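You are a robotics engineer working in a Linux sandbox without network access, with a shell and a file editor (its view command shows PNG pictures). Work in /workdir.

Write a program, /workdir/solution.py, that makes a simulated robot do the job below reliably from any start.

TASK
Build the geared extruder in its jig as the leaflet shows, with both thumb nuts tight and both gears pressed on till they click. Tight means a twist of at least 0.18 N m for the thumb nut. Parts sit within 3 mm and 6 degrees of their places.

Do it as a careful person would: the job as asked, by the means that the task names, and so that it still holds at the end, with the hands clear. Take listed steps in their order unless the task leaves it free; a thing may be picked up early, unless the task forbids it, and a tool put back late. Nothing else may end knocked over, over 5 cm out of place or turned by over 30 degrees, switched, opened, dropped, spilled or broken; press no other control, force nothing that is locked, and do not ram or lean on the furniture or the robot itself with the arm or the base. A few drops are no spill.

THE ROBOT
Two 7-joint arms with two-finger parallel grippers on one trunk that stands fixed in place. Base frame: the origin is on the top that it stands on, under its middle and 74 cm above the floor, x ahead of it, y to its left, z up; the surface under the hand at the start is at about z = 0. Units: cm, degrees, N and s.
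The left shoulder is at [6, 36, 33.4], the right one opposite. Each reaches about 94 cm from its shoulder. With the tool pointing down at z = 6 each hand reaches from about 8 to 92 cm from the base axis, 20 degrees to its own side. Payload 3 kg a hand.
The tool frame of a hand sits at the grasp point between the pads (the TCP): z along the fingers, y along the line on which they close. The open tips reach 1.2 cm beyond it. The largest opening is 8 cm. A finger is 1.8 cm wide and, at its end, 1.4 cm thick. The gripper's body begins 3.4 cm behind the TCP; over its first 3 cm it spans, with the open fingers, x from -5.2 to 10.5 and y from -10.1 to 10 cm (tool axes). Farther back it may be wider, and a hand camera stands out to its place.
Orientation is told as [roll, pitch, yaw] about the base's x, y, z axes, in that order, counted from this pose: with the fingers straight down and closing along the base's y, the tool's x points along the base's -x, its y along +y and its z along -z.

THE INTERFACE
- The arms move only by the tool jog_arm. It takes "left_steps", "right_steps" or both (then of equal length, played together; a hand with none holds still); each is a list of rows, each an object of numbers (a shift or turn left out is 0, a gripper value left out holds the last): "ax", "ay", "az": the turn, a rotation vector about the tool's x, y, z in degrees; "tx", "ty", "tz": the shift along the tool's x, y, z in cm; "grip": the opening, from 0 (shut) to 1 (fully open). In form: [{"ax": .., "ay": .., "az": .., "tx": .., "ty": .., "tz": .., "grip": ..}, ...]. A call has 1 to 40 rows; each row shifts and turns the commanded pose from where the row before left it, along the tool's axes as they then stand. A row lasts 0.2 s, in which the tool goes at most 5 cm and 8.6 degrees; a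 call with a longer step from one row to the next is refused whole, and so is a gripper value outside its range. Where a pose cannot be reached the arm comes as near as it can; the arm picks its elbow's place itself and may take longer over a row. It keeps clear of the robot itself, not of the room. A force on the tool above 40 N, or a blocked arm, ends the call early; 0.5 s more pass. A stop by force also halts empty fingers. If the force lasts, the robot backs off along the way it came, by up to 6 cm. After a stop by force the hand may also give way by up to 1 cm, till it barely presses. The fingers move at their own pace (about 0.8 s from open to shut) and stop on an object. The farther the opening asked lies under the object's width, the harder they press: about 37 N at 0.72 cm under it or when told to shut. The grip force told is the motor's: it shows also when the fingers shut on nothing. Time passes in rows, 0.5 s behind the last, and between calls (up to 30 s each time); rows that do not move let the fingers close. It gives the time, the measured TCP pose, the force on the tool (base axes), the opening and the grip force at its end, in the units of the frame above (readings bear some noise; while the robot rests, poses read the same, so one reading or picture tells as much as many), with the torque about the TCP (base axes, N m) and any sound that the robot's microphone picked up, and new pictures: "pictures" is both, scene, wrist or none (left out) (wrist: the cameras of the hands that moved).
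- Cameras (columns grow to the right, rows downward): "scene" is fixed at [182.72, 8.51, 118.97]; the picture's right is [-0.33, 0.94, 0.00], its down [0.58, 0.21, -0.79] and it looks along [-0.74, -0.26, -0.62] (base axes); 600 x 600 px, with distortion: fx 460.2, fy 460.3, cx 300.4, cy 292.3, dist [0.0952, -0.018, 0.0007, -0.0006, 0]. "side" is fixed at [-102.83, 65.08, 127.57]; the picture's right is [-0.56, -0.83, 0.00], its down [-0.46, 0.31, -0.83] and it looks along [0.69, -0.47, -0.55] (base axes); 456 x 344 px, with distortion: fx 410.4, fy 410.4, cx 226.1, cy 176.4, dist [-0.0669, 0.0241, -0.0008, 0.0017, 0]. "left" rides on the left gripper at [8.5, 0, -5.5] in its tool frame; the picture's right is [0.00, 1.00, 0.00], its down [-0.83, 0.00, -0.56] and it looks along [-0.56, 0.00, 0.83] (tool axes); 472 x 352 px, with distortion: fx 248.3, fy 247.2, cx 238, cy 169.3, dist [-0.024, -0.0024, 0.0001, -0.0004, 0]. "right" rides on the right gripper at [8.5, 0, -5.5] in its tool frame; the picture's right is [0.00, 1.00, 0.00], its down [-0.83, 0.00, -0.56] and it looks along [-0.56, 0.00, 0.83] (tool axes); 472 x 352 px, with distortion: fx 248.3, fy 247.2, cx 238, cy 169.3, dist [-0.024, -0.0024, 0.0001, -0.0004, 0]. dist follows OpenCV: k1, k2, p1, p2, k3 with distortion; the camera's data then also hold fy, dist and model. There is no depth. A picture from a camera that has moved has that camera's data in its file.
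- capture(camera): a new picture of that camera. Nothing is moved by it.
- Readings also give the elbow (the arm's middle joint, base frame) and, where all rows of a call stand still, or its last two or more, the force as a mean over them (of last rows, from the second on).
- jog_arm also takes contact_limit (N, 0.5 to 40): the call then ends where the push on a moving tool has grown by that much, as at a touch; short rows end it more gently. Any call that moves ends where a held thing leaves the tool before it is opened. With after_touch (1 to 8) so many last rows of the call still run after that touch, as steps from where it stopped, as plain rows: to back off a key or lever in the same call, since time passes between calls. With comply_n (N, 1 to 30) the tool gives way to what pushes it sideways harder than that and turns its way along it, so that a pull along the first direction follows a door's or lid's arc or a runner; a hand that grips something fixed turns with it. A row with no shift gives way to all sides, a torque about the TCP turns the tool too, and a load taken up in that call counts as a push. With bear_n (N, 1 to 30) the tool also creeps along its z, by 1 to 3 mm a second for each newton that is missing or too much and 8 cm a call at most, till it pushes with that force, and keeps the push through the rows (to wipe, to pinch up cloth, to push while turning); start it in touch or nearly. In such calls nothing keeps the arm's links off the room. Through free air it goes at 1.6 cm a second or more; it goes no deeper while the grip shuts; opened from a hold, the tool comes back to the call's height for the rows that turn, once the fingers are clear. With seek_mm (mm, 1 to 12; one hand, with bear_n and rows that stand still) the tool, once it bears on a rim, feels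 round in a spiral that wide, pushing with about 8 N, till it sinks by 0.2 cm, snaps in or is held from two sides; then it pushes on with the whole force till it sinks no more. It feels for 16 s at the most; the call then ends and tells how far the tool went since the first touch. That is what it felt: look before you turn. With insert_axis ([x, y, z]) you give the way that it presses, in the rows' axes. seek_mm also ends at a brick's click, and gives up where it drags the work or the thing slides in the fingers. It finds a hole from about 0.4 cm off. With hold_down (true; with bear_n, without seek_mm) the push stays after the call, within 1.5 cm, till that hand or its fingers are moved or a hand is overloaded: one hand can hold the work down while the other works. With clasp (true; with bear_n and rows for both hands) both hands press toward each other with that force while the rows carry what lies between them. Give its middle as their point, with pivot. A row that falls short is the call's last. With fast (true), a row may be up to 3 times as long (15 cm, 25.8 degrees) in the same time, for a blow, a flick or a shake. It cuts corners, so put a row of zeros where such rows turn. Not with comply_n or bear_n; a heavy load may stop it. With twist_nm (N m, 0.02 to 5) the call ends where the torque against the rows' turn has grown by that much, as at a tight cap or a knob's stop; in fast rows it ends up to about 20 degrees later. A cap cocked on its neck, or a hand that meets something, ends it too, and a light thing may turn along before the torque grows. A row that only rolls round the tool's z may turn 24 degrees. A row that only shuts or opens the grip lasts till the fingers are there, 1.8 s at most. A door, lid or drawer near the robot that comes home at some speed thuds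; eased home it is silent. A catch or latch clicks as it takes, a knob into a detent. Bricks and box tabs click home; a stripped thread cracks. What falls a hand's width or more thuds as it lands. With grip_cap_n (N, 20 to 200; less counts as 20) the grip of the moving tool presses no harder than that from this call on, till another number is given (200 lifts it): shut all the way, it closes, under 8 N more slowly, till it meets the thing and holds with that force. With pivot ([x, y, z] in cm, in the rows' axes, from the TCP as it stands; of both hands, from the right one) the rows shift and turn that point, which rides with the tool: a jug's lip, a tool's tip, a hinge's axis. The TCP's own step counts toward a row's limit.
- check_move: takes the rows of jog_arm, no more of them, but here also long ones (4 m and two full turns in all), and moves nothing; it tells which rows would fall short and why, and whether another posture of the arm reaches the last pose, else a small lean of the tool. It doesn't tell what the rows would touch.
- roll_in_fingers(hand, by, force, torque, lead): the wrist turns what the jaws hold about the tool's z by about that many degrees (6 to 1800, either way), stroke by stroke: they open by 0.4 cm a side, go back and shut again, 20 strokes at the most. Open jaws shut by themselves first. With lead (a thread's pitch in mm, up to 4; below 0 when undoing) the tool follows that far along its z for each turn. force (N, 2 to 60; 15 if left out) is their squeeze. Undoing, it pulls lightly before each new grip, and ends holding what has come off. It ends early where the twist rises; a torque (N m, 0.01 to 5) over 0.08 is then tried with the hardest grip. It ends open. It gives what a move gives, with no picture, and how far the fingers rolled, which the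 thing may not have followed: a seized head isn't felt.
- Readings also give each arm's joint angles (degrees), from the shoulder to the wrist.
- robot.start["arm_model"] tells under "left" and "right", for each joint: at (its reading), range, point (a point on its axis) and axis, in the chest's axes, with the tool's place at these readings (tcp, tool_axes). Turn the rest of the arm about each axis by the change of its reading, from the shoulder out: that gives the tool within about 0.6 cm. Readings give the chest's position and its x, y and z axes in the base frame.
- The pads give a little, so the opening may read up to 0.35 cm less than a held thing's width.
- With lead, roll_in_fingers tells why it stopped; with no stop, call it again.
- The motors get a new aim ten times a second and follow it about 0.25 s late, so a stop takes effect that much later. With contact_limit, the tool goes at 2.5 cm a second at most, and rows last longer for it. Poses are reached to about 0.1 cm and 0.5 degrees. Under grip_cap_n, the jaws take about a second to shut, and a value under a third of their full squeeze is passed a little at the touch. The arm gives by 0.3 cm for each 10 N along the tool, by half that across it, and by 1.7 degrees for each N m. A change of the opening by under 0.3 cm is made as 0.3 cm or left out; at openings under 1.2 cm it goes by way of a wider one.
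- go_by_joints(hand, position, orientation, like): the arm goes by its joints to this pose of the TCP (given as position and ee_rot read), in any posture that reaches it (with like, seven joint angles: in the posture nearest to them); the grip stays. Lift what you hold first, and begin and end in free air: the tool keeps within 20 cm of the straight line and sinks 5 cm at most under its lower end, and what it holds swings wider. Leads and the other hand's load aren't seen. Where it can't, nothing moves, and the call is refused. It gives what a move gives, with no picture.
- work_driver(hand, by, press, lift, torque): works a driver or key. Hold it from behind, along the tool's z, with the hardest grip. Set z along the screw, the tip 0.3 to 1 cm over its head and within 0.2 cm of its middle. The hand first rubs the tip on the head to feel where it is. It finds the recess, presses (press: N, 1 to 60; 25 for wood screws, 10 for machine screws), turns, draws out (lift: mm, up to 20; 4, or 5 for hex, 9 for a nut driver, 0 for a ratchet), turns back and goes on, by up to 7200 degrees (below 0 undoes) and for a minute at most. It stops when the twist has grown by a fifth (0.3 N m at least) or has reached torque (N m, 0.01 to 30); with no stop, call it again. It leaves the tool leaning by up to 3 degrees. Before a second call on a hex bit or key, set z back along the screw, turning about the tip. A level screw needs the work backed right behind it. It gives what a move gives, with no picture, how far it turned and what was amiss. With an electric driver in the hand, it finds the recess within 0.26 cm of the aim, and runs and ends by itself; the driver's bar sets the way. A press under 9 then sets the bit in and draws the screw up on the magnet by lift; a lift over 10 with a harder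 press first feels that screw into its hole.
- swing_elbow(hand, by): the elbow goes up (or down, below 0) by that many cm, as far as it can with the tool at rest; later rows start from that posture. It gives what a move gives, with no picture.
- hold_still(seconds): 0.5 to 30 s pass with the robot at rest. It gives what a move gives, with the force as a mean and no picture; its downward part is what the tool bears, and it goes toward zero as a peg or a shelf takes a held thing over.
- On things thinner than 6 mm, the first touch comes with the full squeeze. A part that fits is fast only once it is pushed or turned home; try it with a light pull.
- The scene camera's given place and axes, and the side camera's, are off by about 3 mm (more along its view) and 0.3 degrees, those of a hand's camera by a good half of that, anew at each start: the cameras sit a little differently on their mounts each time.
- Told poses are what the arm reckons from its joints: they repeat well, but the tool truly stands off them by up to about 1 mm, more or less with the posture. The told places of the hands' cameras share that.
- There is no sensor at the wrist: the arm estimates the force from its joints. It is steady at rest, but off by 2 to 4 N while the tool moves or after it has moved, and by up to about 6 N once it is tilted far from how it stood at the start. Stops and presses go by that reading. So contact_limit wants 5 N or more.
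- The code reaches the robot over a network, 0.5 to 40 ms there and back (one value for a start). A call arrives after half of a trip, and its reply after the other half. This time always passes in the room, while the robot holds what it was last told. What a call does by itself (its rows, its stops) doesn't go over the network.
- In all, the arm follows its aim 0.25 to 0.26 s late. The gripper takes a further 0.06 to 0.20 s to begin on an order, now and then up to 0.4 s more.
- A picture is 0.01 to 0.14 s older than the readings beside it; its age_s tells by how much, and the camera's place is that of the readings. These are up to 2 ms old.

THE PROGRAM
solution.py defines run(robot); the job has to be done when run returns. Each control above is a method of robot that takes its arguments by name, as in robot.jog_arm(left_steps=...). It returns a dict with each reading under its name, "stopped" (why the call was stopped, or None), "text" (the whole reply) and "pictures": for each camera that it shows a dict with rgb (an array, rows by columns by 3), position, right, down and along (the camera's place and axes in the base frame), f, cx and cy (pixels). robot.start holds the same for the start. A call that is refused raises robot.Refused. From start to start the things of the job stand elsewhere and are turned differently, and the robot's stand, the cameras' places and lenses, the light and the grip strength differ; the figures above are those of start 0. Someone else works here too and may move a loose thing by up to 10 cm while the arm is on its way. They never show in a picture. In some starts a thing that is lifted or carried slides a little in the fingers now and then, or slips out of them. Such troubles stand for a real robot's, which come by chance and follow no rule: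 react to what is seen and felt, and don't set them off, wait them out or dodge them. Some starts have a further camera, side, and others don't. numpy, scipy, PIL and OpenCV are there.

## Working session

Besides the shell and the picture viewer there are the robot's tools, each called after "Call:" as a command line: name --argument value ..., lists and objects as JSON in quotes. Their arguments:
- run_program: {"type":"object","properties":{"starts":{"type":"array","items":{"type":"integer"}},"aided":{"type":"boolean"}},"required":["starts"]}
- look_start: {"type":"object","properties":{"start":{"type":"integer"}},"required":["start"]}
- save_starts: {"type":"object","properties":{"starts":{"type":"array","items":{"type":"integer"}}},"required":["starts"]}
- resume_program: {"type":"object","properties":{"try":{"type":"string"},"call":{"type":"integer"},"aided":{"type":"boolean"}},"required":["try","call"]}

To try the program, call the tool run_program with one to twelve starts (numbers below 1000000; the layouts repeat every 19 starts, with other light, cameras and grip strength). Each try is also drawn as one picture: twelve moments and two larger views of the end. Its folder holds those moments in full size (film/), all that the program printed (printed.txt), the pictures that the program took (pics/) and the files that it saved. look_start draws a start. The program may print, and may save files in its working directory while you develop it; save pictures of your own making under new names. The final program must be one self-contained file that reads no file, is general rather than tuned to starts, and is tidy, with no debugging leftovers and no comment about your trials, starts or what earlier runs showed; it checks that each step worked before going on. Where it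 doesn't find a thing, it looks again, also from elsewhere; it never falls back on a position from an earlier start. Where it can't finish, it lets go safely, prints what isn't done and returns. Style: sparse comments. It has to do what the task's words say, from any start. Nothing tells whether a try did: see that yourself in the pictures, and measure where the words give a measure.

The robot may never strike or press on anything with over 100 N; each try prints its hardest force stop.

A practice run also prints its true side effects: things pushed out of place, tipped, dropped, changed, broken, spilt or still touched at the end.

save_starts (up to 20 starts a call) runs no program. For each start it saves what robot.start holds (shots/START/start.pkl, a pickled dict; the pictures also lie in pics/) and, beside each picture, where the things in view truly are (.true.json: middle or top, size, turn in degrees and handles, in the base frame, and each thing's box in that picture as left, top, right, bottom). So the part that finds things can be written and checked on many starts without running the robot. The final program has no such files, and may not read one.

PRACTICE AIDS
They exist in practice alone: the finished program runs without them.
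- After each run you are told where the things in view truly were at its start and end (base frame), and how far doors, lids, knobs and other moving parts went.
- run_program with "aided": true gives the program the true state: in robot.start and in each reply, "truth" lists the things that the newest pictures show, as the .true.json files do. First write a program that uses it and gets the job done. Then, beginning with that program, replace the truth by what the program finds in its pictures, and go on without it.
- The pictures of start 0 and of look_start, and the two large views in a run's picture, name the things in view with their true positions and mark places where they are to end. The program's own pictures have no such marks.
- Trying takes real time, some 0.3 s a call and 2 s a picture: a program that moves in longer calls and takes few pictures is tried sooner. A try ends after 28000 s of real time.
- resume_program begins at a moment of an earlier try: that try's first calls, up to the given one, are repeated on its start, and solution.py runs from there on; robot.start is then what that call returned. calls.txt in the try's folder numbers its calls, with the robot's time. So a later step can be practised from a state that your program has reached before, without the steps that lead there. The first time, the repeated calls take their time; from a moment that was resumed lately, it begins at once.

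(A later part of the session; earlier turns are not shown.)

```bash
cd /workdir; grep -v "settle\|spot\|track\| load\|plan" runs/024_start0/log.txt | cut -c1-190
```

```text
[13 24] calibrated left [47.81 6. 0.8] yaw 0.4 tilt 0.0 mount [8.65 0.05 -5.49]
[21 41] swin {'hand': 'left' 'by': 30} p [72.25 0.03 22.19] F [-1.6 0.0 0.3] Tz -0.09 gap 8.0
[22 42] === STEP 0 motor real 94
[26 75] examine motor 0.67 [72.6 13.03 0.77] yaw 52.4 tilt 0.0 | true [72.5 13.0 4.0] yaw -129.0 tilt 0 err [0.1 0.03 -0.03]
[42 122] TOUCH p [51.0 6.03 4.72] F [-0.6 -1.3 -0.4] Tz 0.22 gap 4.19
[42 122] inserted None at [0.03 0.04 0.13] yaw -0.1 tilt 0.2
[49 134] examine motor 0.55 [50.98 5.97 1.28] yaw 90.9 tilt 0.0 | true [50.9 6.0 4.5] yaw -90.0 tilt 0 err [0.08 -0.03 -0.01]
[49 134] MISFIT [0.04 -0.01 0.49] kit [3.17 -0.03 0.49] yaw 90.5 tilt 0.0
[49 134] === STEP 1 shaft bearing real 210
[53 143] examine bearing 0.76 [70.25 -2.94 1.65] yaw 24.1 tilt 0.0 | true [70.2 -3.0 2.0] yaw 180.0 tilt 0 err [0.05 0.06 0.05]
[71 182] TOUCH p [46.44 5.91 5.02] F [-0.7 -0.2 2.2] Tz 0.21 gap 2.23
[72 190] {'bear_n': 10 'seek_mm': 3} SANK {' since the first touch': [-0.03 0.22 -0.24]} p [46.43 6.13 4.77] F [0.3 -1.9 1.7] Tz 0.14 gap 2.23
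[72 190] inserted None at [-0.03 0.16 0.17] yaw -0.1 tilt 0.4
[79 202] examine bearing 0.84 [46.49 6.12 3.17] yaw -7.0 tilt 0.0 | true [46.4 6.1 3.5] yaw -112.0 tilt 4 err [0.09 0.02 0.07]
[79 202] MISFIT [0.08 0.17 0.] kit [-1.26 0.06 2.37] yaw -7.4 tilt 0.0
[79 202] >> press
[83 216] {'bear_n': 12} p [46.51 6.04 5.09] F [-2.1 1.8 11.6] Tz 0.28 gap 1.21
[84 218] {'bear_n': 21} p [46.54 6.01 5.04] F [-5.4 3.0 20.2] Tz 0.32 gap 1.18
[85 220] {'bear_n': 30} p [46.56 5.99 5.04] F [-8.7 5.5 30.4] Tz 0.33 gap 1.18
[86 221] STOP:stopped in row 2 (left hand): the force on the tool passed its limit at 42 N (the readings are from after the stop); the commanded pose is now the mea {'stops so far': '1 the h
[87 223] {'stops so far': '1 the hardest at 42 N'} p [46.57 5.98 5.05] F [-0.4 -0.9 0.4] Tz 0.18 gap 7.94
[88 225] {'stops so far': '1 the hardest at 42 N'} p [46.99 6.11 9.92] F [-0.4 0.2 -0.7] Tz 0.16 gap 7.94
[89 225] {'pictures': 'wrist'} {'stops so far': '1 the hardest at 42 N'} p [47.0 6.13 9.88] F [-0.5 0.3 -0.5] Tz 0.16 gap 7.94
[90 229] {'stops so far': '1 the hardest at 42 N'} p [46.6 5.64 9.85] F [-0.1 -1.0 1.0] Tz 0.12 gap 7.94
[91 230] {'pictures': 'wrist'} {'stops so far': '1 the hardest at 42 N'} p [46.61 5.63 9.85] F [0.0 -1.0 1.0] Tz 0.12 gap 7.94
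[91 230] examine bearing 0.83 [46.56 6.06 3.08] yaw -7.0 tilt 0.0 | true [46.4 6.1 3.4] yaw -112.0 tilt 0 err [0.16 -0.04 0.08]
[91 230] MISFIT [0.07 0.09 0.] kit [-1.25 0.04 2.29] yaw -7.4 tilt 0.0
[91 230] === STEP 2 drive shaft real 375
[92 236] {'stops so far': '1 the hardest at 42 N'} p [64.35 -3.22 10.23] F [-0.3 1.0 0.4] Tz -0.07 gap 7.94
[93 237] {'pictures': 'wrist'} {'stops so far': '1 the hardest at 42 N'} p [64.34 -3.2 10.22] F [-0.3 1.1 0.3] Tz -0.05 gap 7.94
[94 240] {'stops so far': '1 the hardest at 42 N'} p [64.51 -2.99 10.25] F [1.2 0.0 -0.4] Tz 0.03 gap 7.94
[95 241] {'pictures': 'wrist'} {'stops so far': '1 the hardest at 42 N'} p [64.5 -2.97 10.21] F [1.3 -0.4 -0.2] Tz 0.04 gap 7.94
[95 241] examine drive shaft 0.71 [64.3 -2.96 1.01] yaw 0.3 tilt 0.0 | true [64.2 -3.0 3.4] yaw 180.0 tilt 0 err [0.1 0.04 0.01]
[96 248] {'stops so far': '1 the hardest at 42 N'} p [64.25 -2.95 8.87] F [0.3 -0.5 1.4] Tz 0.09 gap 7.94
[97 249] {'pictures': 'wrist'} {'stops so far': '1 the hardest at 42 N'} p [64.26 -2.95 8.89] F [0.3 -0.5 1.5] Tz 0.09 gap 7.94
[98 251] {'stops so far': '1 the hardest at 42 N'} p [64.26 -2.95 8.88] F [0.4 -0.5 1.3] Tz 0.1 gap 2.2
[99 253] {'stops so far': '1 the hardest at 42 N'} p [64.32 -2.95 7.25] F [-0.7 -0.7 1.1] Tz 0.17 gap 2.2
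[100 255] {'stops so far': '1 the hardest at 42 N'} p [64.35 -2.93 5.0] F [0.8 0.1 1.0] Tz 0.3 gap 2.2
[101 256] {'grip_cap_n': 200} {'stops so far': '1 the hardest at 42 N'} p [64.35 -2.93 5.0] F [0.9 -0.1 0.9] Tz 0.31 gap 0.74
[102 258] {'stops so far': '1 the hardest at 42 N'} p [64.31 -2.93 8.08] F [0.2 0.0 -0.7] Tz 0.01 gap 0.74
[103 259] {'pictures': 'wrist'} {'stops so far': '1 the hardest at 42 N'} p [64.31 -2.92 8.05] F [0.2 0.0 -0.8] Tz 0.01 gap 0.74
[104 264] {'stops so far': '1 the hardest at 42 N'} p [46.55 6.01 9.83] F [0.4 -0.5 1.8] Tz 0.3 gap 0.74
[105 265] {'pictures': 'wrist'} {'stops so far': '1 the hardest at 42 N'} p [46.56 6.01 9.84] F [0.3 -0.4 1.9] Tz 0.3 gap 0.74
[106 270] {'stops so far': '1 the hardest at 42 N'} p [46.52 6.01 8.11] F [-0.3 0.8 1.3] Tz 0.24 gap 0.74
[107 271] {'stops so far': '1 the hardest at 42 N'} p [46.51 6.01 8.11] F [-0.3 0.8 1.3] Tz 0.24 gap 0.74
[108 272] {'stops so far': '1 the hardest at 42 N'} p [46.52 6.01 8.12] F [-0.3 0.8 1.3] Tz 0.23 gap 0.74
[109 275] TOUCH {'stops so far': '1 the hardest at 42 N'} p [46.58 6.04 7.1] F [-0.3 -1.1 2.9] Tz 0.34 gap 0.74
[109 275] inserted None at [0.06 -0. 0.11] yaw 0.1 tilt 0.1
[110 276] {'stops so far': '1 the hardest at 42 N'} p [46.55 6.07 7.1] F [-1.1 -0.4 -0.2] Tz 0.28 gap 1.15
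[111 278] {'stops so far': '1 the hardest at 42 N'} p [46.56 6.14 10.6] F [-0.3 0.8 0.3] Tz -0.01 gap 1.15
[112 280] {'stops so far': '1 the hardest at 42 N'} p [46.48 6.1 10.6] F [1.2 0.4 0.2] Tz 0.07 gap 8.0
[113 281] {'stops so far': '1 the hardest at 42 N'} p [46.76 6.06 12.43] F [-0.2 0.3 0.4] Tz -0.02 gap 8.0
[114 282] {'pictures': 'wrist'} {'stops so far': '1 the hardest at 42 N'} p [46.75 6.05 12.4] F [-0.2 0.3 0.6] Tz 0.0 gap 8.0
[115 286] {'stops so far': '1 the hardest at 42 N'} p [46.6 5.92 12.43] F [0.1 -0.1 1.0] Tz 0.2 gap 8.0
[116 286] {'pictures': 'wrist'} {'stops so far': '1 the hardest at 42 N'} p [46.61 5.92 12.44] F [0.1 -0.1 0.9] Tz 0.17 gap 8.0
[116 286] examine drive shaft 0.49 [46.57 6.08 3.08] yaw 0.0 tilt 0.0 | true [46.5 6.1 5.5] yaw -105.0 tilt 0 err [0.07 -0.02 -0.02]
[116 286] MISFIT [0.02 0.08 0.] kit [-1.23 0.04 2.28] yaw -0.5 tilt 0.0
[116 286] === STEP 3 idler arm real 451
[117 296] {'stops so far': '1 the hardest at 42 N'} p [46.6 5.96 33.99] F [0.1 0.5 -0.2] Tz 0.13 gap 8.0
[118 299] {'stops so far': '1 the hardest at 42 N'} p [50.11 43.95 33.87] F [0.8 -2.9 0.9] Tz 0.08 gap 8.0
[119 305] {'stops so far': '1 the hardest at 42 N'} p [50.5 6.06 11.87] F [1.7 2.2 0.3] Tz 0.11 gap 8.0
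[120 306] {'pictures': 'wrist'} {'stops so far': '1 the hardest at 42 N'} p [50.48 6.1 11.87] F [1.7 2.1 0.7] Tz 0.1 gap 8.0
[121 308] {'stops so far': '1 the hardest at 42 N'} p [46.81 5.99 12.26] F [0.8 1.5 -0.6] Tz 0.02 gap 8.0
[122 308] {'pictures': 'wrist'} {'stops so far': '1 the hardest at 42 N'} p [46.82 5.99 12.25] F [0.8 1.6 -0.7] Tz 0.01 gap 8.0
[123 312] {'stops so far': '1 the hardest at 42 N'} p [47.78 5.06 12.22] F [-1.0 0.5 -0.5] Tz -0.1 gap 8.0
[124 313] {'pictures': 'wrist'} {'stops so far': '1 the hardest at 42 N'} p [47.77 5.07 12.23] F [-1.0 0.6 -0.5] Tz -0.09 gap 8.0
[125 316] {'stops so far': '1 the hardest at 42 N'} p [48.81 5.98 12.22] F [-0.3 -0.4 -0.7] Tz 0.03 gap 8.0
[126 318] swin {'hand': 'right' 'by': 30} p [48.81 5.97 12.23] F [0.4 2.0 -0.6] Tz 0.06 gap 8.0
[127 318] {'pictures': 'wrist'} {'stops so far': '1 the hardest at 42 N'} p [48.81 5.98 12.22] F [0.5 1.9 -0.6] Tz 0.07 gap 8.0
[127 318] calibrated right [47.72 6.11 0.8] yaw 0.0 tilt 0.0 mount [8.4 0.08 -5.57]
[128 322] {'stops so far': '1 the hardest at 42 N'} p [73.57 -14.89 9.11] F [-0.1 1.7 -0.1] Tz 0.09 gap 8.0
[129 323] {'pictures': 'wrist'} {'stops so far': '1 the hardest at 42 N'} p [73.56 -14.84 9.13] F [-0.2 1.8 -0.2] Tz 0.09 gap 8.0
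[130 326] {'stops so far': '1 the hardest at 42 N'} p [73.16 -14.94 9.27] F [0.6 1.6 -0.7] Tz 0.02 gap 8.0
[131 327] {'pictures': 'wrist'} {'stops so far': '1 the hardest at 42 N'} p [73.16 -14.95 9.27] F [0.6 1.6 -0.6] Tz 0.03 gap 8.0
[131 327] examine idler arm 0.70 [70.22 -15.08 0.74] yaw -76.7 tilt 0.0 | true [73.0 -14.5 1.8] yaw 103.0 tilt 0 err [0.01 0.06 -0.06]
[132 335] {'stops so far': '1 the hardest at 42 N'} p [75.85 -13.4 5.76] F [0.1 1.4 0.0] Tz 0.04 gap 8.0
[133 336] {'pictures': 'wrist'} {'stops so far': '1 the hardest at 42 N'} p [75.84 -13.38 5.79] F [0.3 1.3 0.1] Tz 0.05 gap 8.0
[134 337] {'stops so far': '1 the hardest at 42 N'} p [75.84 -13.38 5.78] F [0.2 1.3 0.0] Tz 0.04 gap 2.48
[135 339] {'stops so far': '1 the hardest at 42 N'} p [75.87 -13.4 4.21] F [-0.4 0.8 0.2] Tz 0.09 gap 2.48
[136 341] {'stops so far': '1 the hardest at 42 N'} p [75.8 -13.43 2.94] F [1.3 1.8 -0.1] Tz 0.07 gap 2.48
[137 342] {'grip_cap_n': 200} {'stops so far': '1 the hardest at 42 N'} p [75.8 -13.43 2.94] F [1.3 1.7 0.1] Tz 0.07 gap 1.02
[138 344] {'stops so far': '1 the hardest at 42 N'} p [75.79 -13.41 5.95] F [0.8 1.2 -1.3] Tz -0.02 gap 1.02
[139 345] {'pictures': 'wrist'} {'stops so far': '1 the hardest at 42 N'} p [75.79 -13.42 5.93] F [0.8 1.1 -1.4] Tz -0.02 gap 1.02
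[139 345] >> set_down
[140 349] {'stops so far': '1 the hardest at 42 N'} p [60.05 0.88 5.0] F [2.2 0.2 0.1] Tz 0.01 gap 1.02
[141 350] {'pictures': 'wrist'} {'stops so far': '1 the hardest at 42 N'} p [60.05 0.89 5.0] F [2.1 0.2 0.0] Tz 0.01 gap 1.02
[142 352] {'stops so far': '1 the hardest at 42 N'} p [60.11 0.82 3.61] F [0.3 1.2 0.8] Tz 0.03 gap 1.02
[143 355] TOUCH {'stops so far': '1 the hardest at 42 N'} p [60.12 0.82 2.95] F [-0.5 -0.2 0.5] Tz 0.03 gap 1.02
[144 356] {'stops so far': '1 the hardest at 42 N'} p [60.12 0.82 2.95] F [0.5 0.0 0.7] Tz 0.03 gap 2.01
[145 359] {'stops so far': '1 the hardest at 42 N'} p [60.15 0.83 6.43] F [-0.2 1.4 -1.5] Tz -0.09 gap 2.01
[146 360] {'stops so far': '1 the hardest at 42 N'} p [60.15 0.83 6.43] F [-0.3 1.4 -1.5] Tz -0.08 gap 8.0
[147 362] {'stops so far': '1 the hardest at 42 N'} p [59.14 -2.19 9.37] F [1.4 2.6 -0.1] Tz -0.05 gap 8.0
[148 363] {'pictures': 'wrist'} {'stops so far': '1 the hardest at 42 N'} p [59.13 -2.16 9.35] F [1.3 2.5 -0.1] Tz -0.04 gap 8.0
[149 366] {'stops so far': '1 the hardest at 42 N'} p [58.68 -2.21 9.36] F [0.1 -0.1 -0.3] Tz -0.04 gap 8.0
[150 367] {'pictures': 'wrist'} {'stops so far': '1 the hardest at 42 N'} p [58.68 -2.22 9.36] F [0.1 -0.1 -0.3] Tz -0.05 gap 8.0
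[150 367] examine idler arm 0.68 [57.49 -4.38 0.74] yaw -30.7 tilt 0.0 | true [58.9 -2.0 1.8] yaw 149.0 tilt 0 err [0.06 0.07 -0.06]
[151 372] {'stops so far': '1 the hardest at 42 N'} p [57.26 -4.68 5.68] F [0.5 1.9 0.9] Tz 0.08 gap 8.0
[152 373] {'pictures': 'wrist'} {'stops so far': '1 the hardest at 42 N'} p [57.28 -4.67 5.71] F [0.5 2.0 1.0] Tz 0.06 gap 8.0
[153 376] {'stops so far': '1 the hardest at 42 N'} p [57.29 -4.7 5.7] F [0.7 1.0 1.1] Tz 0.04 gap 2.79
[154 378] {'stops so far': '1 the hardest at 42 N'} p [57.35 -4.62 4.29] F [1.3 1.2 0.2] Tz -0.02 gap 2.79
[155 381] {'stops so far': '1 the hardest at 42 N'} p [57.39 -4.6 2.18] F [-1.1 -0.1 -0.3] Tz 0.04 gap 2.79
[156 381] {'stops so far': '1 the hardest at 42 N'} p [57.32 -4.64 2.19] F [0.0 -0.3 -0.1] Tz 0.05 gap 2.79
[157 383] {'grip_cap_n': 200} {'stops so far': '1 the hardest at 42 N'} p [57.33 -4.64 2.2] F [0.0 -0.4 0.1] Tz 0.04 gap 1.27
[158 385] {'stops so far': '1 the hardest at 42 N'} p [57.33 -4.66 5.1] F [-0.5 0.3 -2.5] Tz -0.06 gap 1.27
[159 386] {'pictures': 'wrist'} {'stops so far': '1 the hardest at 42 N'} p [57.33 -4.66 5.08] F [-0.4 0.1 -2.5] Tz -0.08 gap 1.27
[160 393] {'stops so far': '1 the hardest at 42 N'} p [44.02 3.74 7.95] F [-1.1 1.0 0.7] Tz -0.01 gap 1.27
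[161 394] {'pictures': 'wrist'} {'stops so far': '1 the hardest at 42 N'} p [44.02 3.73 7.97] F [-1.2 1.0 0.6] Tz -0.03 gap 1.27
[162 396] {'stops so far': '1 the hardest at 42 N'} p [44.0 3.54 6.26] F [-0.2 0.2 0.6] Tz 0.03 gap 1.27
[163 397] {'stops so far': '1 the hardest at 42 N'} p [43.99 3.54 6.24] F [-0.5 0.1 -0.1] Tz 0.04 gap 1.27
[164 398] {'stops so far': '1 the hardest at 42 N'} p [44.04 3.57 6.36] F [-1.3 0.9 -0.5] Tz -0.01 gap 1.27
[165 398] {'stops so far': '1 the hardest at 42 N'} p [43.99 3.58 6.22] F [0.1 1.2 -0.7] Tz -0.01 gap 1.27
[166 402] {'stops so far': '1 the hardest at 42 N'} p [43.98 3.64 4.69] F [-0.7 3.7 2.4] Tz 0.12 gap 1.27
[166 402] inserted None at [-0.02 0.06 0.25] yaw -0.0 tilt 0.1
[167 403] {'stops so far': '1 the hardest at 42 N'} p [44.01 3.53 4.64] F [-0.1 1.0 0.4] Tz 0.12 gap 1.67
[168 406] {'stops so far': '1 the hardest at 42 N'} p [44.0 3.61 8.16] F [0.6 1.5 -0.8] Tz -0.08 gap 1.67
[169 407] {'stops so far': '1 the hardest at 42 N'} p [44.0 3.62 8.16] F [0.7 1.5 -0.7] Tz -0.09 gap 8.0
[170 410] {'stops so far': '1 the hardest at 42 N'} p [44.07 6.58 11.86] F [1.5 0.2 -1.3] Tz 0.05 gap 8.0
[171 410] {'pictures': 'wrist'} {'stops so far': '1 the hardest at 42 N'} p [44.07 6.57 11.86] F [1.4 0.3 -1.4] Tz 0.06 gap 8.0
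[172 414] {'stops so far': '1 the hardest at 42 N'} p [43.83 6.81 11.82] F [-0.1 1.2 1.5] Tz 0.12 gap 8.0
[173 414] {'pictures': 'wrist'} {'stops so far': '1 the hardest at 42 N'} p [43.82 6.82 11.82] F [-0.2 1.1 1.6] Tz 0.11 gap 8.0
[173 414] examine idler arm 0.74 [43.99 3.96 3.01] yaw -1.2 tilt 0.0 | true [44.0 6.7 4.0] yaw 179.0 tilt 0 err [0.06 0.12 0.01]
[173 414] MISFIT [0.02 0.02 0.] kit [-3.72 -2.11 2.22] yaw -1.3 tilt 0.0
[173 414] === STEP 4 idler bearing real 610
[174 423] {'stops so far': '1 the hardest at 42 N'} p [76.34 -3.0 8.25] F [-1.6 0.9 2.2] Tz 0.0 gap 8.0
[175 424] {'pictures': 'wrist'} {'stops so far': '1 the hardest at 42 N'} p [76.35 -2.99 8.24] F [-1.6 0.8 2.1] Tz 0.0 gap 8.0
[176 427] {'stops so far': '1 the hardest at 42 N'} p [75.9 -2.39 8.3] F [0.3 0.7 0.1] Tz 0.11 gap 8.0
[177 428] {'pictures': 'wrist'} {'stops so far': '1 the hardest at 42 N'} p [75.89 -2.39 8.28] F [0.2 0.7 0.0] Tz 0.11 gap 8.0
[177 428] examine bearing 0.72 [75.7 -2.95 1.66] yaw 17.1 tilt 0.0 | true [75.7 -3.0 2.0] yaw 180.0 tilt 0 err [0. 0.05 0.06]
[178 435] {'stops so far': '1 the hardest at 42 N'} p [75.78 -3.0 5.49] F [0.2 0.2 0.2] Tz 0.14 gap 8.0
[179 436] {'pictures': 'wrist'} {'stops so far': '1 the hardest at 42 N'} p [75.78 -3.01 5.48] F [0.1 0.7 0.3] Tz 0.12 gap 8.0
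[180 438] {'stops so far': '1 the hardest at 42 N'} p [75.78 -3.0 5.47] F [0.2 0.8 0.3] Tz 0.13 gap 3.81
[181 440] {'stops so far': '1 the hardest at 42 N'} p [75.7 -2.91 3.89] F [-0.1 0.0 1.8] Tz 0.03 gap 3.81
[182 442] {'stops so far': '1 the hardest at 42 N'} p [75.7 -2.92 3.25] F [0.6 0.1 1.8] Tz 0.07 gap 3.81
[183 442] {'stops so far': '1 the hardest at 42 N'} p [75.75 -3.0 3.25] F [1.0 1.2 1.1] Tz 0.05 gap 3.81
[184 443] {'stops so far': '1 the hardest at 42 N'} p [75.69 -2.91 3.14] F [1.0 0.6 1.0] Tz 0.04 gap 3.81
[185 444] {'grip_cap_n': 200} {'stops so far': '1 the hardest at 42 N'} p [75.69 -2.91 3.14] F [0.9 0.6 0.9] Tz 0.03 gap 2.2
[186 446] {'stops so far': '1 the hardest at 42 N'} p [75.68 -2.91 6.11] F [-1.5 0.5 -1.2] Tz 0.05 gap 2.2
[187 447] {'pictures': 'wrist'} {'stops so far': '1 the hardest at 42 N'} p [75.68 -2.91 6.1] F [-1.5 0.7 -1.2] Tz 0.05 gap 2.2
[188 454] {'stops so far': '1 the hardest at 42 N'} p [44.48 6.18 8.36] F [2.2 0.5 1.1] Tz 0.04 gap 2.2
[189 455] {'pictures': 'wrist'} {'stops so far': '1 the hardest at 42 N'} p [44.48 6.18 8.37] F [2.3 0.5 1.1] Tz 0.04 gap 2.2
[190 461] {'stops so far': '1 the hardest at 42 N'} p [44.53 5.99 6.63] F [0.2 -0.8 0.8] Tz 0.12 gap 2.2
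< truncated lines 143-463 >
... the commanded pose is now the measured one {'stops so far': '1 the hardest at 42 N'} p 
[467 1184] {'grip_cap_n': 200} {'stops so far': '1 the hardest at 42 N'} p [54.25 6.1 7.36] F [1.6 0.7 1.7] Tz 0.17 gap 2.51
[468 1188] {'twist_nm': 0.4} STOP:stopped in row 12 (right hand): the torque grew by the amount asked; the commanded pose is now the measured one {'stops so far': '1 the hardest at 42 N'} p 
[469 1189] {'stops so far': '1 the hardest at 42 N'} p [54.26 6.09 7.36] F [1.0 0.2 -0.5] Tz 0.08 gap 3.25
[470 1191] {'stops so far': '1 the hardest at 42 N'} p [54.21 6.11 10.87] F [0.3 0.0 -1.3] Tz 0.09 gap 3.25
[471 1193] {'stops so far': '1 the hardest at 42 N'} p [54.21 6.11 10.87] F [0.3 -0.1 -1.2] Tz 0.09 gap 8.0
[472 1195] {'stops so far': '1 the hardest at 42 N'} p [54.61 6.37 13.62] F [0.5 0.8 -0.8] Tz -0.05 gap 8.0
[473 1195] {'pictures': 'wrist'} {'stops so far': '1 the hardest at 42 N'} p [54.61 6.37 13.6] F [0.5 0.8 -0.8] Tz -0.04 gap 8.0
[474 1199] {'stops so far': '1 the hardest at 42 N'} p [54.0 6.43 13.64] F [-0.5 0.7 0.4] Tz -0.06 gap 8.0
[475 1200] {'pictures': 'wrist'} {'stops so far': '1 the hardest at 42 N'} p [53.99 6.43 13.62] F [-0.4 0.9 0.4] Tz -0.05 gap 8.0
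[475 1200] examine thumb nut 0.75 [54.23 6.11 5.83] yaw -5.0 tilt 0.0 | true [54.2 6.0 6.6] yaw 140.0 tilt 0 err [0.03 0.11 -0.02]
[475 1200] MISFIT [0.03 0.04 0.] kit [6.59 -0.02 5.04] yaw -4.9 tilt 0.0
[475 1200] === STEP 12 filament guide real 2206
[476 1207] {'stops so far': '1 the hardest at 42 N'} p [45.52 9.14 10.59] F [1.7 1.1 -0.7] Tz 0.04 gap 8.0
[477 1208] {'pictures': 'wrist'} {'stops so far': '1 the hardest at 42 N'} p [45.54 9.14 10.59] F [1.7 1.3 -0.7] Tz 0.06 gap 8.0
[478 1211] {'stops so far': '1 the hardest at 42 N'} p [46.09 9.19 10.57] F [0.6 -0.2 0.7] Tz 0.1 gap 8.0
[479 1212] {'pictures': 'wrist'} {'stops so far': '1 the hardest at 42 N'} p [46.09 9.19 10.57] F [0.6 -0.2 0.8] Tz 0.11 gap 8.0
[479 1212] examine filament guide 0.51 [45.81 8.33 3.03] yaw -2.2 tilt 0.0 | true [45.8 8.8 4.0] yaw 180.0 tilt 0 err [0.03 0.05 0.03]
[479 1212] MISFIT [0.03 0.03 2.04] kit [-1.8 2.23 2.23] yaw -2.0 tilt 0.0
[479 1212] === STEP 13 small gear real 2221
[480 1219] {'stops so far': '1 the hardest at 42 N'} p [46.06 9.25 33.96] F [0.3 1.7 -1.7] Tz 0.01 gap 8.0
[481 1224] {'stops so far': '1 the hardest at 42 N'} p [49.81 -44.04 34.1] F [1.9 2.0 -1.9] Tz 0.0 gap 8.0
[482 1230] {'stops so far': '1 the hardest at 42 N'} p [15.95 -14.98 7.65] F [0.5 -0.5 0.8] Tz 0.17 gap 8.0
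[483 1231] {'pictures': 'wrist'} {'stops so far': '1 the hardest at 42 N'} p [15.99 -14.98 7.68] F [0.5 -0.5 0.9] Tz 0.17 gap 8.0
[484 1234] {'stops so far': '1 the hardest at 42 N'} p [16.42 -14.84 7.82] F [-0.3 -0.5 0.0] Tz 0.07 gap 8.0
[485 1235] {'pictures': 'wrist'} {'stops so far': '1 the hardest at 42 N'} p [16.42 -14.84 7.83] F [-0.3 -0.5 -0.1] Tz 0.07 gap 8.0
[485 1235] examine small gear 0.68 [15.56 -12.43 0.84] yaw 18.2 tilt 0.0 | true [15.5 -12.3 1.9] yaw 83.0 tilt 0 err [0.07 -0.13 -0.01]
[486 1241] {'stops so far': '1 the hardest at 42 N'} p [16.25 -12.71 6.04] F [-0.6 -1.4 0.2] Tz 0.04 gap 8.0
[487 1241] {'pictures': 'wrist'} {'stops so far': '1 the hardest at 42 N'} p [16.25 -12.72 6.03] F [-0.4 -1.3 0.2] Tz 0.05 gap 8.0
[488 1246] {'stops so far': '1 the hardest at 42 N'} p [16.25 -12.72 6.03] F [-0.4 -1.3 0.2] Tz 0.07 gap 2.91
[489 1247] {'stops so far': '1 the hardest at 42 N'} p [16.04 -12.65 4.54] F [-0.4 -0.1 1.6] Tz 0.13 gap 2.91
[490 1249] {'stops so far': '1 the hardest at 42 N'} p [15.72 -12.52 3.24] F [1.0 -0.7 1.2] Tz 0.17 gap 2.91
[491 1250] {'stops so far': '1 the hardest at 42 N'} p [15.7 -12.43 3.15] F [0.6 -1.5 0.9] Tz 0.17 gap 2.91
[492 1251] {'stops so far': '1 the hardest at 42 N'} p [15.75 -12.52 3.12] F [0.5 -0.8 1.2] Tz 0.09 gap 2.91
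[493 1252] {'grip_cap_n': 200} {'stops so far': '1 the hardest at 42 N'} p [15.79 -12.56 3.24] F [1.6 -0.1 2.3] Tz -0.05 gap 1.33
[494 1254] {'stops so far': '1 the hardest at 42 N'} p [16.26 -12.76 6.05] F [-1.0 0.2 0.1] Tz -0.07 gap 1.33
[495 1255] {'pictures': 'wrist'} {'stops so far': '1 the hardest at 42 N'} p [16.26 -12.77 6.05] F [-0.9 0.3 0.1] Tz -0.09 gap 1.33
[496 1263] {'stops so far': '1 the hardest at 42 N'} p [50.75 6.12 12.19] F [-1.5 -2.1 -0.8] Tz 0.05 gap 1.33
[497 1264] {'pictures': 'wrist'} {'stops so far': '1 the hardest at 42 N'} p [50.73 6.09 12.19] F [-1.4 -2.1 -0.8] Tz 0.04 gap 1.33
[498 1267] {'stops so far': '1 the hardest at 42 N'} p [50.78 6.14 10.39] F [0.2 -2.4 1.2] Tz 0.34 gap 1.33
[499 1267] {'stops so far': '1 the hardest at 42 N'} p [50.81 6.02 10.41] F [-0.3 -0.9 1.0] Tz 0.27 gap 1.33
[500 1268] {'stops so far': '1 the hardest at 42 N'} p [50.77 6.15 10.29] F [-1.5 -1.1 1.1] Tz 0.2 gap 1.33
[501 1269] {'stops so far': '1 the hardest at 42 N'} p [50.8 6.06 10.41] F [-1.1 -1.3 0.8] Tz 0.13 gap 1.33
[502 1273] {'stops so far': '1 the hardest at 42 N'} p [50.83 6.07 8.43] F [0.1 -1.6 1.6] Tz 0.4 gap 1.33
[502 1273] inserted None at [0.04 0. 0.23] yaw 0.2 tilt 0.1
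[503 1274] {'stops so far': '1 the hardest at 42 N'} p [50.83 6.07 8.43] F [0.2 -1.7 1.6] Tz 0.38 gap 1.74
[504 1277] {'stops so far': '1 the hardest at 42 N'} p [50.8 6.11 11.9] F [-0.1 0.3 -1.6] Tz 0.0 gap 1.74
[505 1278] {'stops so far': '1 the hardest at 42 N'} p [50.8 6.11 11.89] F [-0.2 0.3 -1.6] Tz -0.02 gap 8.0
[506 1279] {'stops so far': '1 the hardest at 42 N'} p [51.3 5.98 13.74] F [-0.7 -0.9 -0.8] Tz 0.06 gap 8.0
[507 1280] {'pictures': 'wrist'} {'stops so far': '1 the hardest at 42 N'} p [51.31 5.98 13.74] F [-0.7 -0.9 -0.9] Tz 0.05 gap 8.0
[508 1283] {'stops so far': '1 the hardest at 42 N'} p [51.0 5.64 13.74] F [-0.5 -1.4 0.0] Tz 0.15 gap 8.0
[509 1284] {'pictures': 'wrist'} {'stops so far': '1 the hardest at 42 N'} p [51.0 5.65 13.73] F [-0.6 -1.5 0.1] Tz 0.14 gap 8.0
[509 1284] examine small gear 0.75 [50.86 6.09 6.09] yaw 6.5 tilt 0.0 | true [50.7 6.1 7.1] yaw -158.0 tilt 0 err [0.18 -0.01 0.04]
[509 1284] MISFIT [0.08 0.19 0.] kit [3.12 0.03 5.29] yaw 6.5 tilt 0.0
[509 1284] >> press
[510 1289] {'stops so far': '1 the hardest at 42 N'} p [50.87 6.04 11.16] F [-1.2 -0.9 2.3] Tz 0.3 gap 8.0
[511 1290] {'stops so far': '1 the hardest at 42 N'} p [50.87 6.04 11.16] F [-1.2 -0.8 2.3] Tz 0.31 gap 0.0
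[512 1292] {'stops so far': '1 the hardest at 42 N'} p [50.89 6.03 9.73] F [-0.5 -0.1 0.7] Tz 0.41 gap 0.0
[513 1295] {'bear_n': 12} {'stops so far': '1 the hardest at 42 N'} p [50.97 5.95 9.39] F [-2.7 0.6 12.0] Tz 0.37 gap 0.0
[514 1297] {'bear_n': 21} {'heard': 'snap' 'stops so far': '1 the hardest at 42 N'} p [51.01 5.94 9.3] F [-3.9 1.5 19.4] Tz 0.39 gap 0.0
[515 1299] {'bear_n': 30} {'stops so far': '1 the hardest at 42 N'} p [51.06 5.87 9.28] F [-7.5 3.7 31.4] Tz 0.38 gap 0.0
[516 1300] STOP:stopped in row 2 (left hand): the force on the tool passed its limit at 48 N (the readings are from after the stop); the commanded pose is now the mea {'stops so far': '2 the
[517 1302] {'stops so far': '2 the hardest at 48 N'} p [51.08 5.85 9.28] F [-0.9 -1.3 0.2] Tz 0.23 gap 8.0
[518 1304] {'stops so far': '2 the hardest at 48 N'} p [51.17 5.8 13.62] F [0.9 -1.3 -1.0] Tz 0.18 gap 8.0
[519 1305] {'pictures': 'wrist'} {'stops so far': '2 the hardest at 48 N'} p [51.18 5.8 13.61] F [1.0 -1.3 -1.0] Tz 0.17 gap 8.0
[520 1309] {'stops so far': '2 the hardest at 48 N'} p [52.72 4.54 13.22] F [-0.9 -0.2 -0.1] Tz 0.24 gap 8.0
[521 1309] {'pictures': 'wrist'} {'stops so far': '2 the hardest at 48 N'} p [52.72 4.53 13.24] F [-1.0 -0.2 -0.1] Tz 0.22 gap 8.0
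[521 1309] examine small gear 0.79 [50.97 6. 5.96] yaw 6.5 tilt 0.0 | true [50.8 6.0 7.0] yaw -158.0 tilt 0 err [0.19 0. 0.01]
[521 1309] MISFIT [0.01 0.06 0.] kit [3.15 -0.03 5.16] yaw 6.4 tilt 0.0
[521 1309] === STEP 14 large gear real 2381
[522 1314] {'stops so far': '2 the hardest at 48 N'} p [29.75 -10.42 9.6] F [-0.1 -1.7 1.0] Tz 0.18 gap 8.0
[523 1315] {'pictures': 'wrist'} {'stops so far': '2 the hardest at 48 N'} p [29.75 -10.42 9.59] F [-0.1 -1.7 0.9] Tz 0.18 gap 8.0
[524 1318] {'stops so far': '2 the hardest at 48 N'} p [29.39 -10.54 9.52] F [0.7 -0.7 0.7] Tz 0.14 gap 8.0
[525 1319] {'pictures': 'wrist'} {'stops so far': '2 the hardest at 48 N'} p [29.4 -10.55 9.53] F [0.7 -0.7 0.6] Tz 0.14 gap 8.0
[525 1319] examine large gear 0.79 [29.57 -10.72 0.88] yaw 11.3 tilt 0.0 | true [29.5 -10.7 1.9] yaw -111.0 tilt 0 err [0.07 -0.02 0.03]
[526 1326] {'stops so far': '2 the hardest at 48 N'} p [29.57 -10.63 5.94] F [-1.2 -0.9 0.2] Tz 0.46 gap 8.0
[527 1326] {'pictures': 'wrist'} {'stops so far': '2 the hardest at 48 N'} p [29.6 -10.68 5.98] F [-1.0 -0.7 0.2] Tz 0.42 gap 8.0
[528 1331] {'stops so far': '2 the hardest at 48 N'} p [29.6 -10.68 5.99] F [-0.9 -0.8 0.3] Tz 0.43 gap 3.78
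[529 1333] {'stops so far': '2 the hardest at 48 N'} p [29.54 -10.68 4.46] F [0.6 -1.2 0.8] Tz 0.18 gap 3.78
[530 1335] {'stops so far': '2 the hardest at 48 N'} p [29.59 -10.65 3.28] F [-0.1 -2.4 1.3] Tz 0.26 gap 3.78
[531 1336] {'grip_cap_n': 200} {'stops so far': '2 the hardest at 48 N'} p [29.59 -10.65 3.28] F [-0.4 -2.4 1.8] Tz 0.23 gap 2.29
[532 1338] {'stops so far': '2 the hardest at 48 N'} p [29.64 -10.71 6.31] F [-0.9 -0.6 -1.8] Tz -0.07 gap 2.29
[533 1339] {'pictures': 'wrist'} {'stops so far': '2 the hardest at 48 N'} p [29.64 -10.71 6.3] F [-0.8 -0.6 -1.7] Tz -0.08 gap 2.29
[534 1348] {'stops so far': '2 the hardest at 48 N'} p [46.67 6.01 12.29] F [-0.9 -2.1 -0.2] Tz 0.19 gap 2.29
[535 1349] {'pictures': 'wrist'} {'stops so far': '2 the hardest at 48 N'} p [46.66 6.0 12.29] F [-0.9 -2.1 -0.3] Tz 0.18 gap 2.29
[536 1352] {'stops so far': '2 the hardest at 48 N'} p [46.55 6.08 10.68] F [0.1 -0.6 1.9] Tz 0.26 gap 2.29
[537 1357] {'stops so far': '2 the hardest at 48 N'} p [46.49 6.07 8.57] F [-0.6 -1.3 1.5] Tz 0.27 gap 2.29
[537 1357] inserted None at [-0.06 0.02 0.27] yaw 0.2 tilt 0.1
[538 1358] {'stops so far': '2 the hardest at 48 N'} p [46.49 6.07 8.56] F [-0.3 -1.4 1.9] Tz 0.26 gap 2.7
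[539 1360] {'stops so far': '2 the hardest at 48 N'} p [46.55 6.06 12.04] F [0.1 -1.1 -1.7] Tz -0.04 gap 2.7
[540 1362] {'stops so far': '2 the hardest at 48 N'} p [46.56 6.06 12.03] F [0.0 -1.1 -1.7] Tz -0.05 gap 7.97
[541 1363] {'stops so far': '2 the hardest at 48 N'} p [46.08 6.1 14.75] F [-0.2 -1.4 -0.2] Tz 0.13 gap 7.97
[542 1364] {'pictures': 'wrist'} {'stops so far': '2 the hardest at 48 N'} p [46.09 6.1 14.74] F [-0.2 -1.5 0.0] Tz 0.1 gap 7.97
[543 1368] {'stops so far': '2 the hardest at 48 N'} p [46.54 6.4 14.78] F [-1.1 -0.7 -1.5] Tz 0.04 gap 7.97
[544 1368] {'pictures': 'wrist'} {'stops so far': '2 the hardest at 48 N'} p [46.54 6.39 14.78] F [-1.1 -0.7 -1.5] Tz 0.01 gap 7.97
[544 1368] examine large gear 0.79 [46.59 6.08 6.12] yaw -1.9 tilt 0.0 | true [46.5 6.1 7.1] yaw -8.0 tilt 0 err [0.09 -0.02 0.07]
[544 1368] MISFIT [0.01 0.22 0.] kit [-1.22 0.04 5.32] yaw -2.0 tilt 0.0
[544 1368] >> press
[545 1373] {'stops so far': '2 the hardest at 48 N'} p [46.46 6.1 11.24] F [-1.0 -1.0 1.8] Tz 0.15 gap 7.97
[546 1374] {'stops so far': '2 the hardest at 48 N'} p [46.46 6.1 11.24] F [-1.0 -1.0 1.7] Tz 0.14 gap 1.21
[547 1376] {'stops so far': '2 the hardest at 48 N'} p [46.63 6.04 9.7] F [-0.3 -1.3 1.8] Tz 0.16 gap 1.21
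[548 1379] {'bear_n': 12} {'stops so far': '2 the hardest at 48 N'} p [46.66 6.03 9.36] F [-2.0 -0.9 11.2] Tz 0.19 gap 1.21
[549 1381] {'bear_n': 21} {'heard': 'snap' 'stops so far': '2 the hardest at 48 N'} p [46.67 6.02 9.28] F [-5.9 0.5 21.1] Tz 0.19 gap 1.21
[550 1383] {'bear_n': 30} {'stops so far': '2 the hardest at 48 N'} p [46.71 5.97 9.27] F [-8.5 2.1 29.0] Tz 0.2 gap 1.21
[551 1386] {'stops so far': '2 the hardest at 48 N'} p [46.66 6.12 11.13] F [-1.5 -1.3 -1.0] Tz 0.09 gap 1.21
[552 1387] {'stops so far': '2 the hardest at 48 N'} p [46.66 6.13 11.12] F [-1.6 -1.3 -0.9] Tz 0.08 gap 8.0
[553 1388] {'stops so far': '2 the hardest at 48 N'} p [46.29 6.03 14.71] F [-1.3 -1.0 -1.4] Tz 0.19 gap 8.0
[554 1389] {'pictures': 'wrist'} {'stops so far': '2 the hardest at 48 N'} p [46.3 6.04 14.69] F [-1.2 -1.1 -1.4] Tz 0.19 gap 8.0
[555 1393] {'stops so far': '2 the hardest at 48 N'} p [46.49 6.41 14.75] F [-2.0 -1.4 0.7] Tz 0.13 gap 8.0
[556 1393] {'pictures': 'wrist'} {'stops so far': '2 the hardest at 48 N'} p [46.48 6.4 14.75] F [-2.1 -1.6 0.5] Tz 0.11 gap 8.0
[556 1393] examine large gear 0.77 [46.58 6.03 5.99] yaw 8.6 tilt 0.0 | true [46.5 6.0 7.0] yaw -8.0 tilt 0 err [0.08 0.03 0.04]
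[556 1393] MISFIT [0.05 0.09 0.] kit [-1.26 0.01 5.2] yaw 8.5 tilt 0.0
[556 1393] === STEP 15 filament guide real 2524
[557 1397] {'stops so far': '2 the hardest at 48 N'} p [46.09 8.38 10.47] F [0.3 -3.6 1.6] Tz 0.2 gap 8.0
[558 1398] {'pictures': 'wrist'} {'stops so far': '2 the hardest at 48 N'} p [46.11 8.37 10.5] F [0.2 -3.6 1.8] Tz 0.2 gap 8.0
[559 1401] {'stops so far': '2 the hardest at 48 N'} p [46.42 8.81 10.49] F [-1.5 -2.7 0.5] Tz 0.19 gap 8.0
[560 1402] {'pictures': 'wrist'} {'stops so far': '2 the hardest at 48 N'} p [46.42 8.78 10.5] F [-1.6 -2.8 0.4] Tz 0.17 gap 8.0
[560 1402] examine filament guide 0.58 [46.15 8.17 3.07] yaw -3.9 tilt 8.8 | true [45.9 8.8 4.0] yaw 180.0 tilt 0 err [0.14 -0.07 0.04]
[560 1402] MISFIT [0.06 0.04 9.72] kit [-1.68 2.14 2.27] yaw -4.0 tilt 8.8
[560 1402] >> right_guide
[561 1405] {'stops so far': '2 the hardest at 48 N'} p [46.29 6.37 9.93] F [-0.7 -1.9 0.2] Tz 0.35 gap 8.0
[562 1406] {'stops so far': '2 the hardest at 48 N'} p [46.29 6.38 9.95] F [-0.6 -1.8 0.1] Tz 0.36 gap 8.0
[563 1408] {'stops so far': '2 the hardest at 48 N'} p [46.26 6.4 8.44] F [-0.2 -2.2 0.9] Tz 0.27 gap 8.0
[564 1411] {'stops so far': '2 the hardest at 48 N'} p [46.28 6.45 4.93] F [0.0 -0.7 0.5] Tz 0.21 gap 8.0
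[565 1415] {'stops so far': '2 the hardest at 48 N'} p [46.31 5.85 4.89] F [-0.8 -0.8 -0.8] Tz 0.09 gap 8.0
[566 1417] {'stops so far': '2 the hardest at 48 N'} p [46.21 6.17 5.0] F [-0.2 -0.9 0.0] Tz 0.07 gap 8.0
[567 1420] {'stops so far': '2 the hardest at 48 N'} p [46.17 6.22 10.03] F [-0.9 -1.5 -2.9] Tz -0.07 gap 8.0
[568 1423] {'stops so far': '2 the hardest at 48 N'} p [46.4 8.5 10.43] F [-1.5 -1.6 1.1] Tz 0.22 gap 8.0
[569 1423] {'pictures': 'wrist'} {'stops so far': '2 the hardest at 48 N'} p [46.41 8.5 10.46] F [-1.4 -1.5 1.1] Tz 0.21 gap 8.0
[570 1427] {'stops so far': '2 the hardest at 48 N'} p [45.87 8.33 10.57] F [1.0 -1.0 -2.0] Tz 0.07 gap 8.0
[571 1427] {'pictures': 'wrist'} {'stops so far': '2 the hardest at 48 N'} p [45.87 8.32 10.59] F [1.0 -1.0 -2.0] Tz 0.04 gap 8.0
[571 1427] examine filament guide 0.51 [46.02 8.24 3.01] yaw -2.6 tilt 0.0 | true [45.9 8.8 4.0] yaw 180.0 tilt 0 err [0.14 -0.04 0.01]
[571 1427] MISFIT [0.03 0.01 2.67] kit [-1.84 2.22 2.21] yaw -2.7 tilt 0.0
[572 1432] {'stops so far': '2 the hardest at 48 N'} p [45.83 8.32 34.04] F [-0.7 -0.1 -1.3] Tz -0.08 gap 8.0
[573 1437] {'stops so far': '2 the hardest at 48 N'} p [50.07 43.93 34.01] F [0.7 -2.4 0.5] Tz 0.2 gap 8.0
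[573 1437] PRINT The extruder is built.
[573 1437] PRINT built 12
[573 1437] END real 2564 cpu 288 built 12
```

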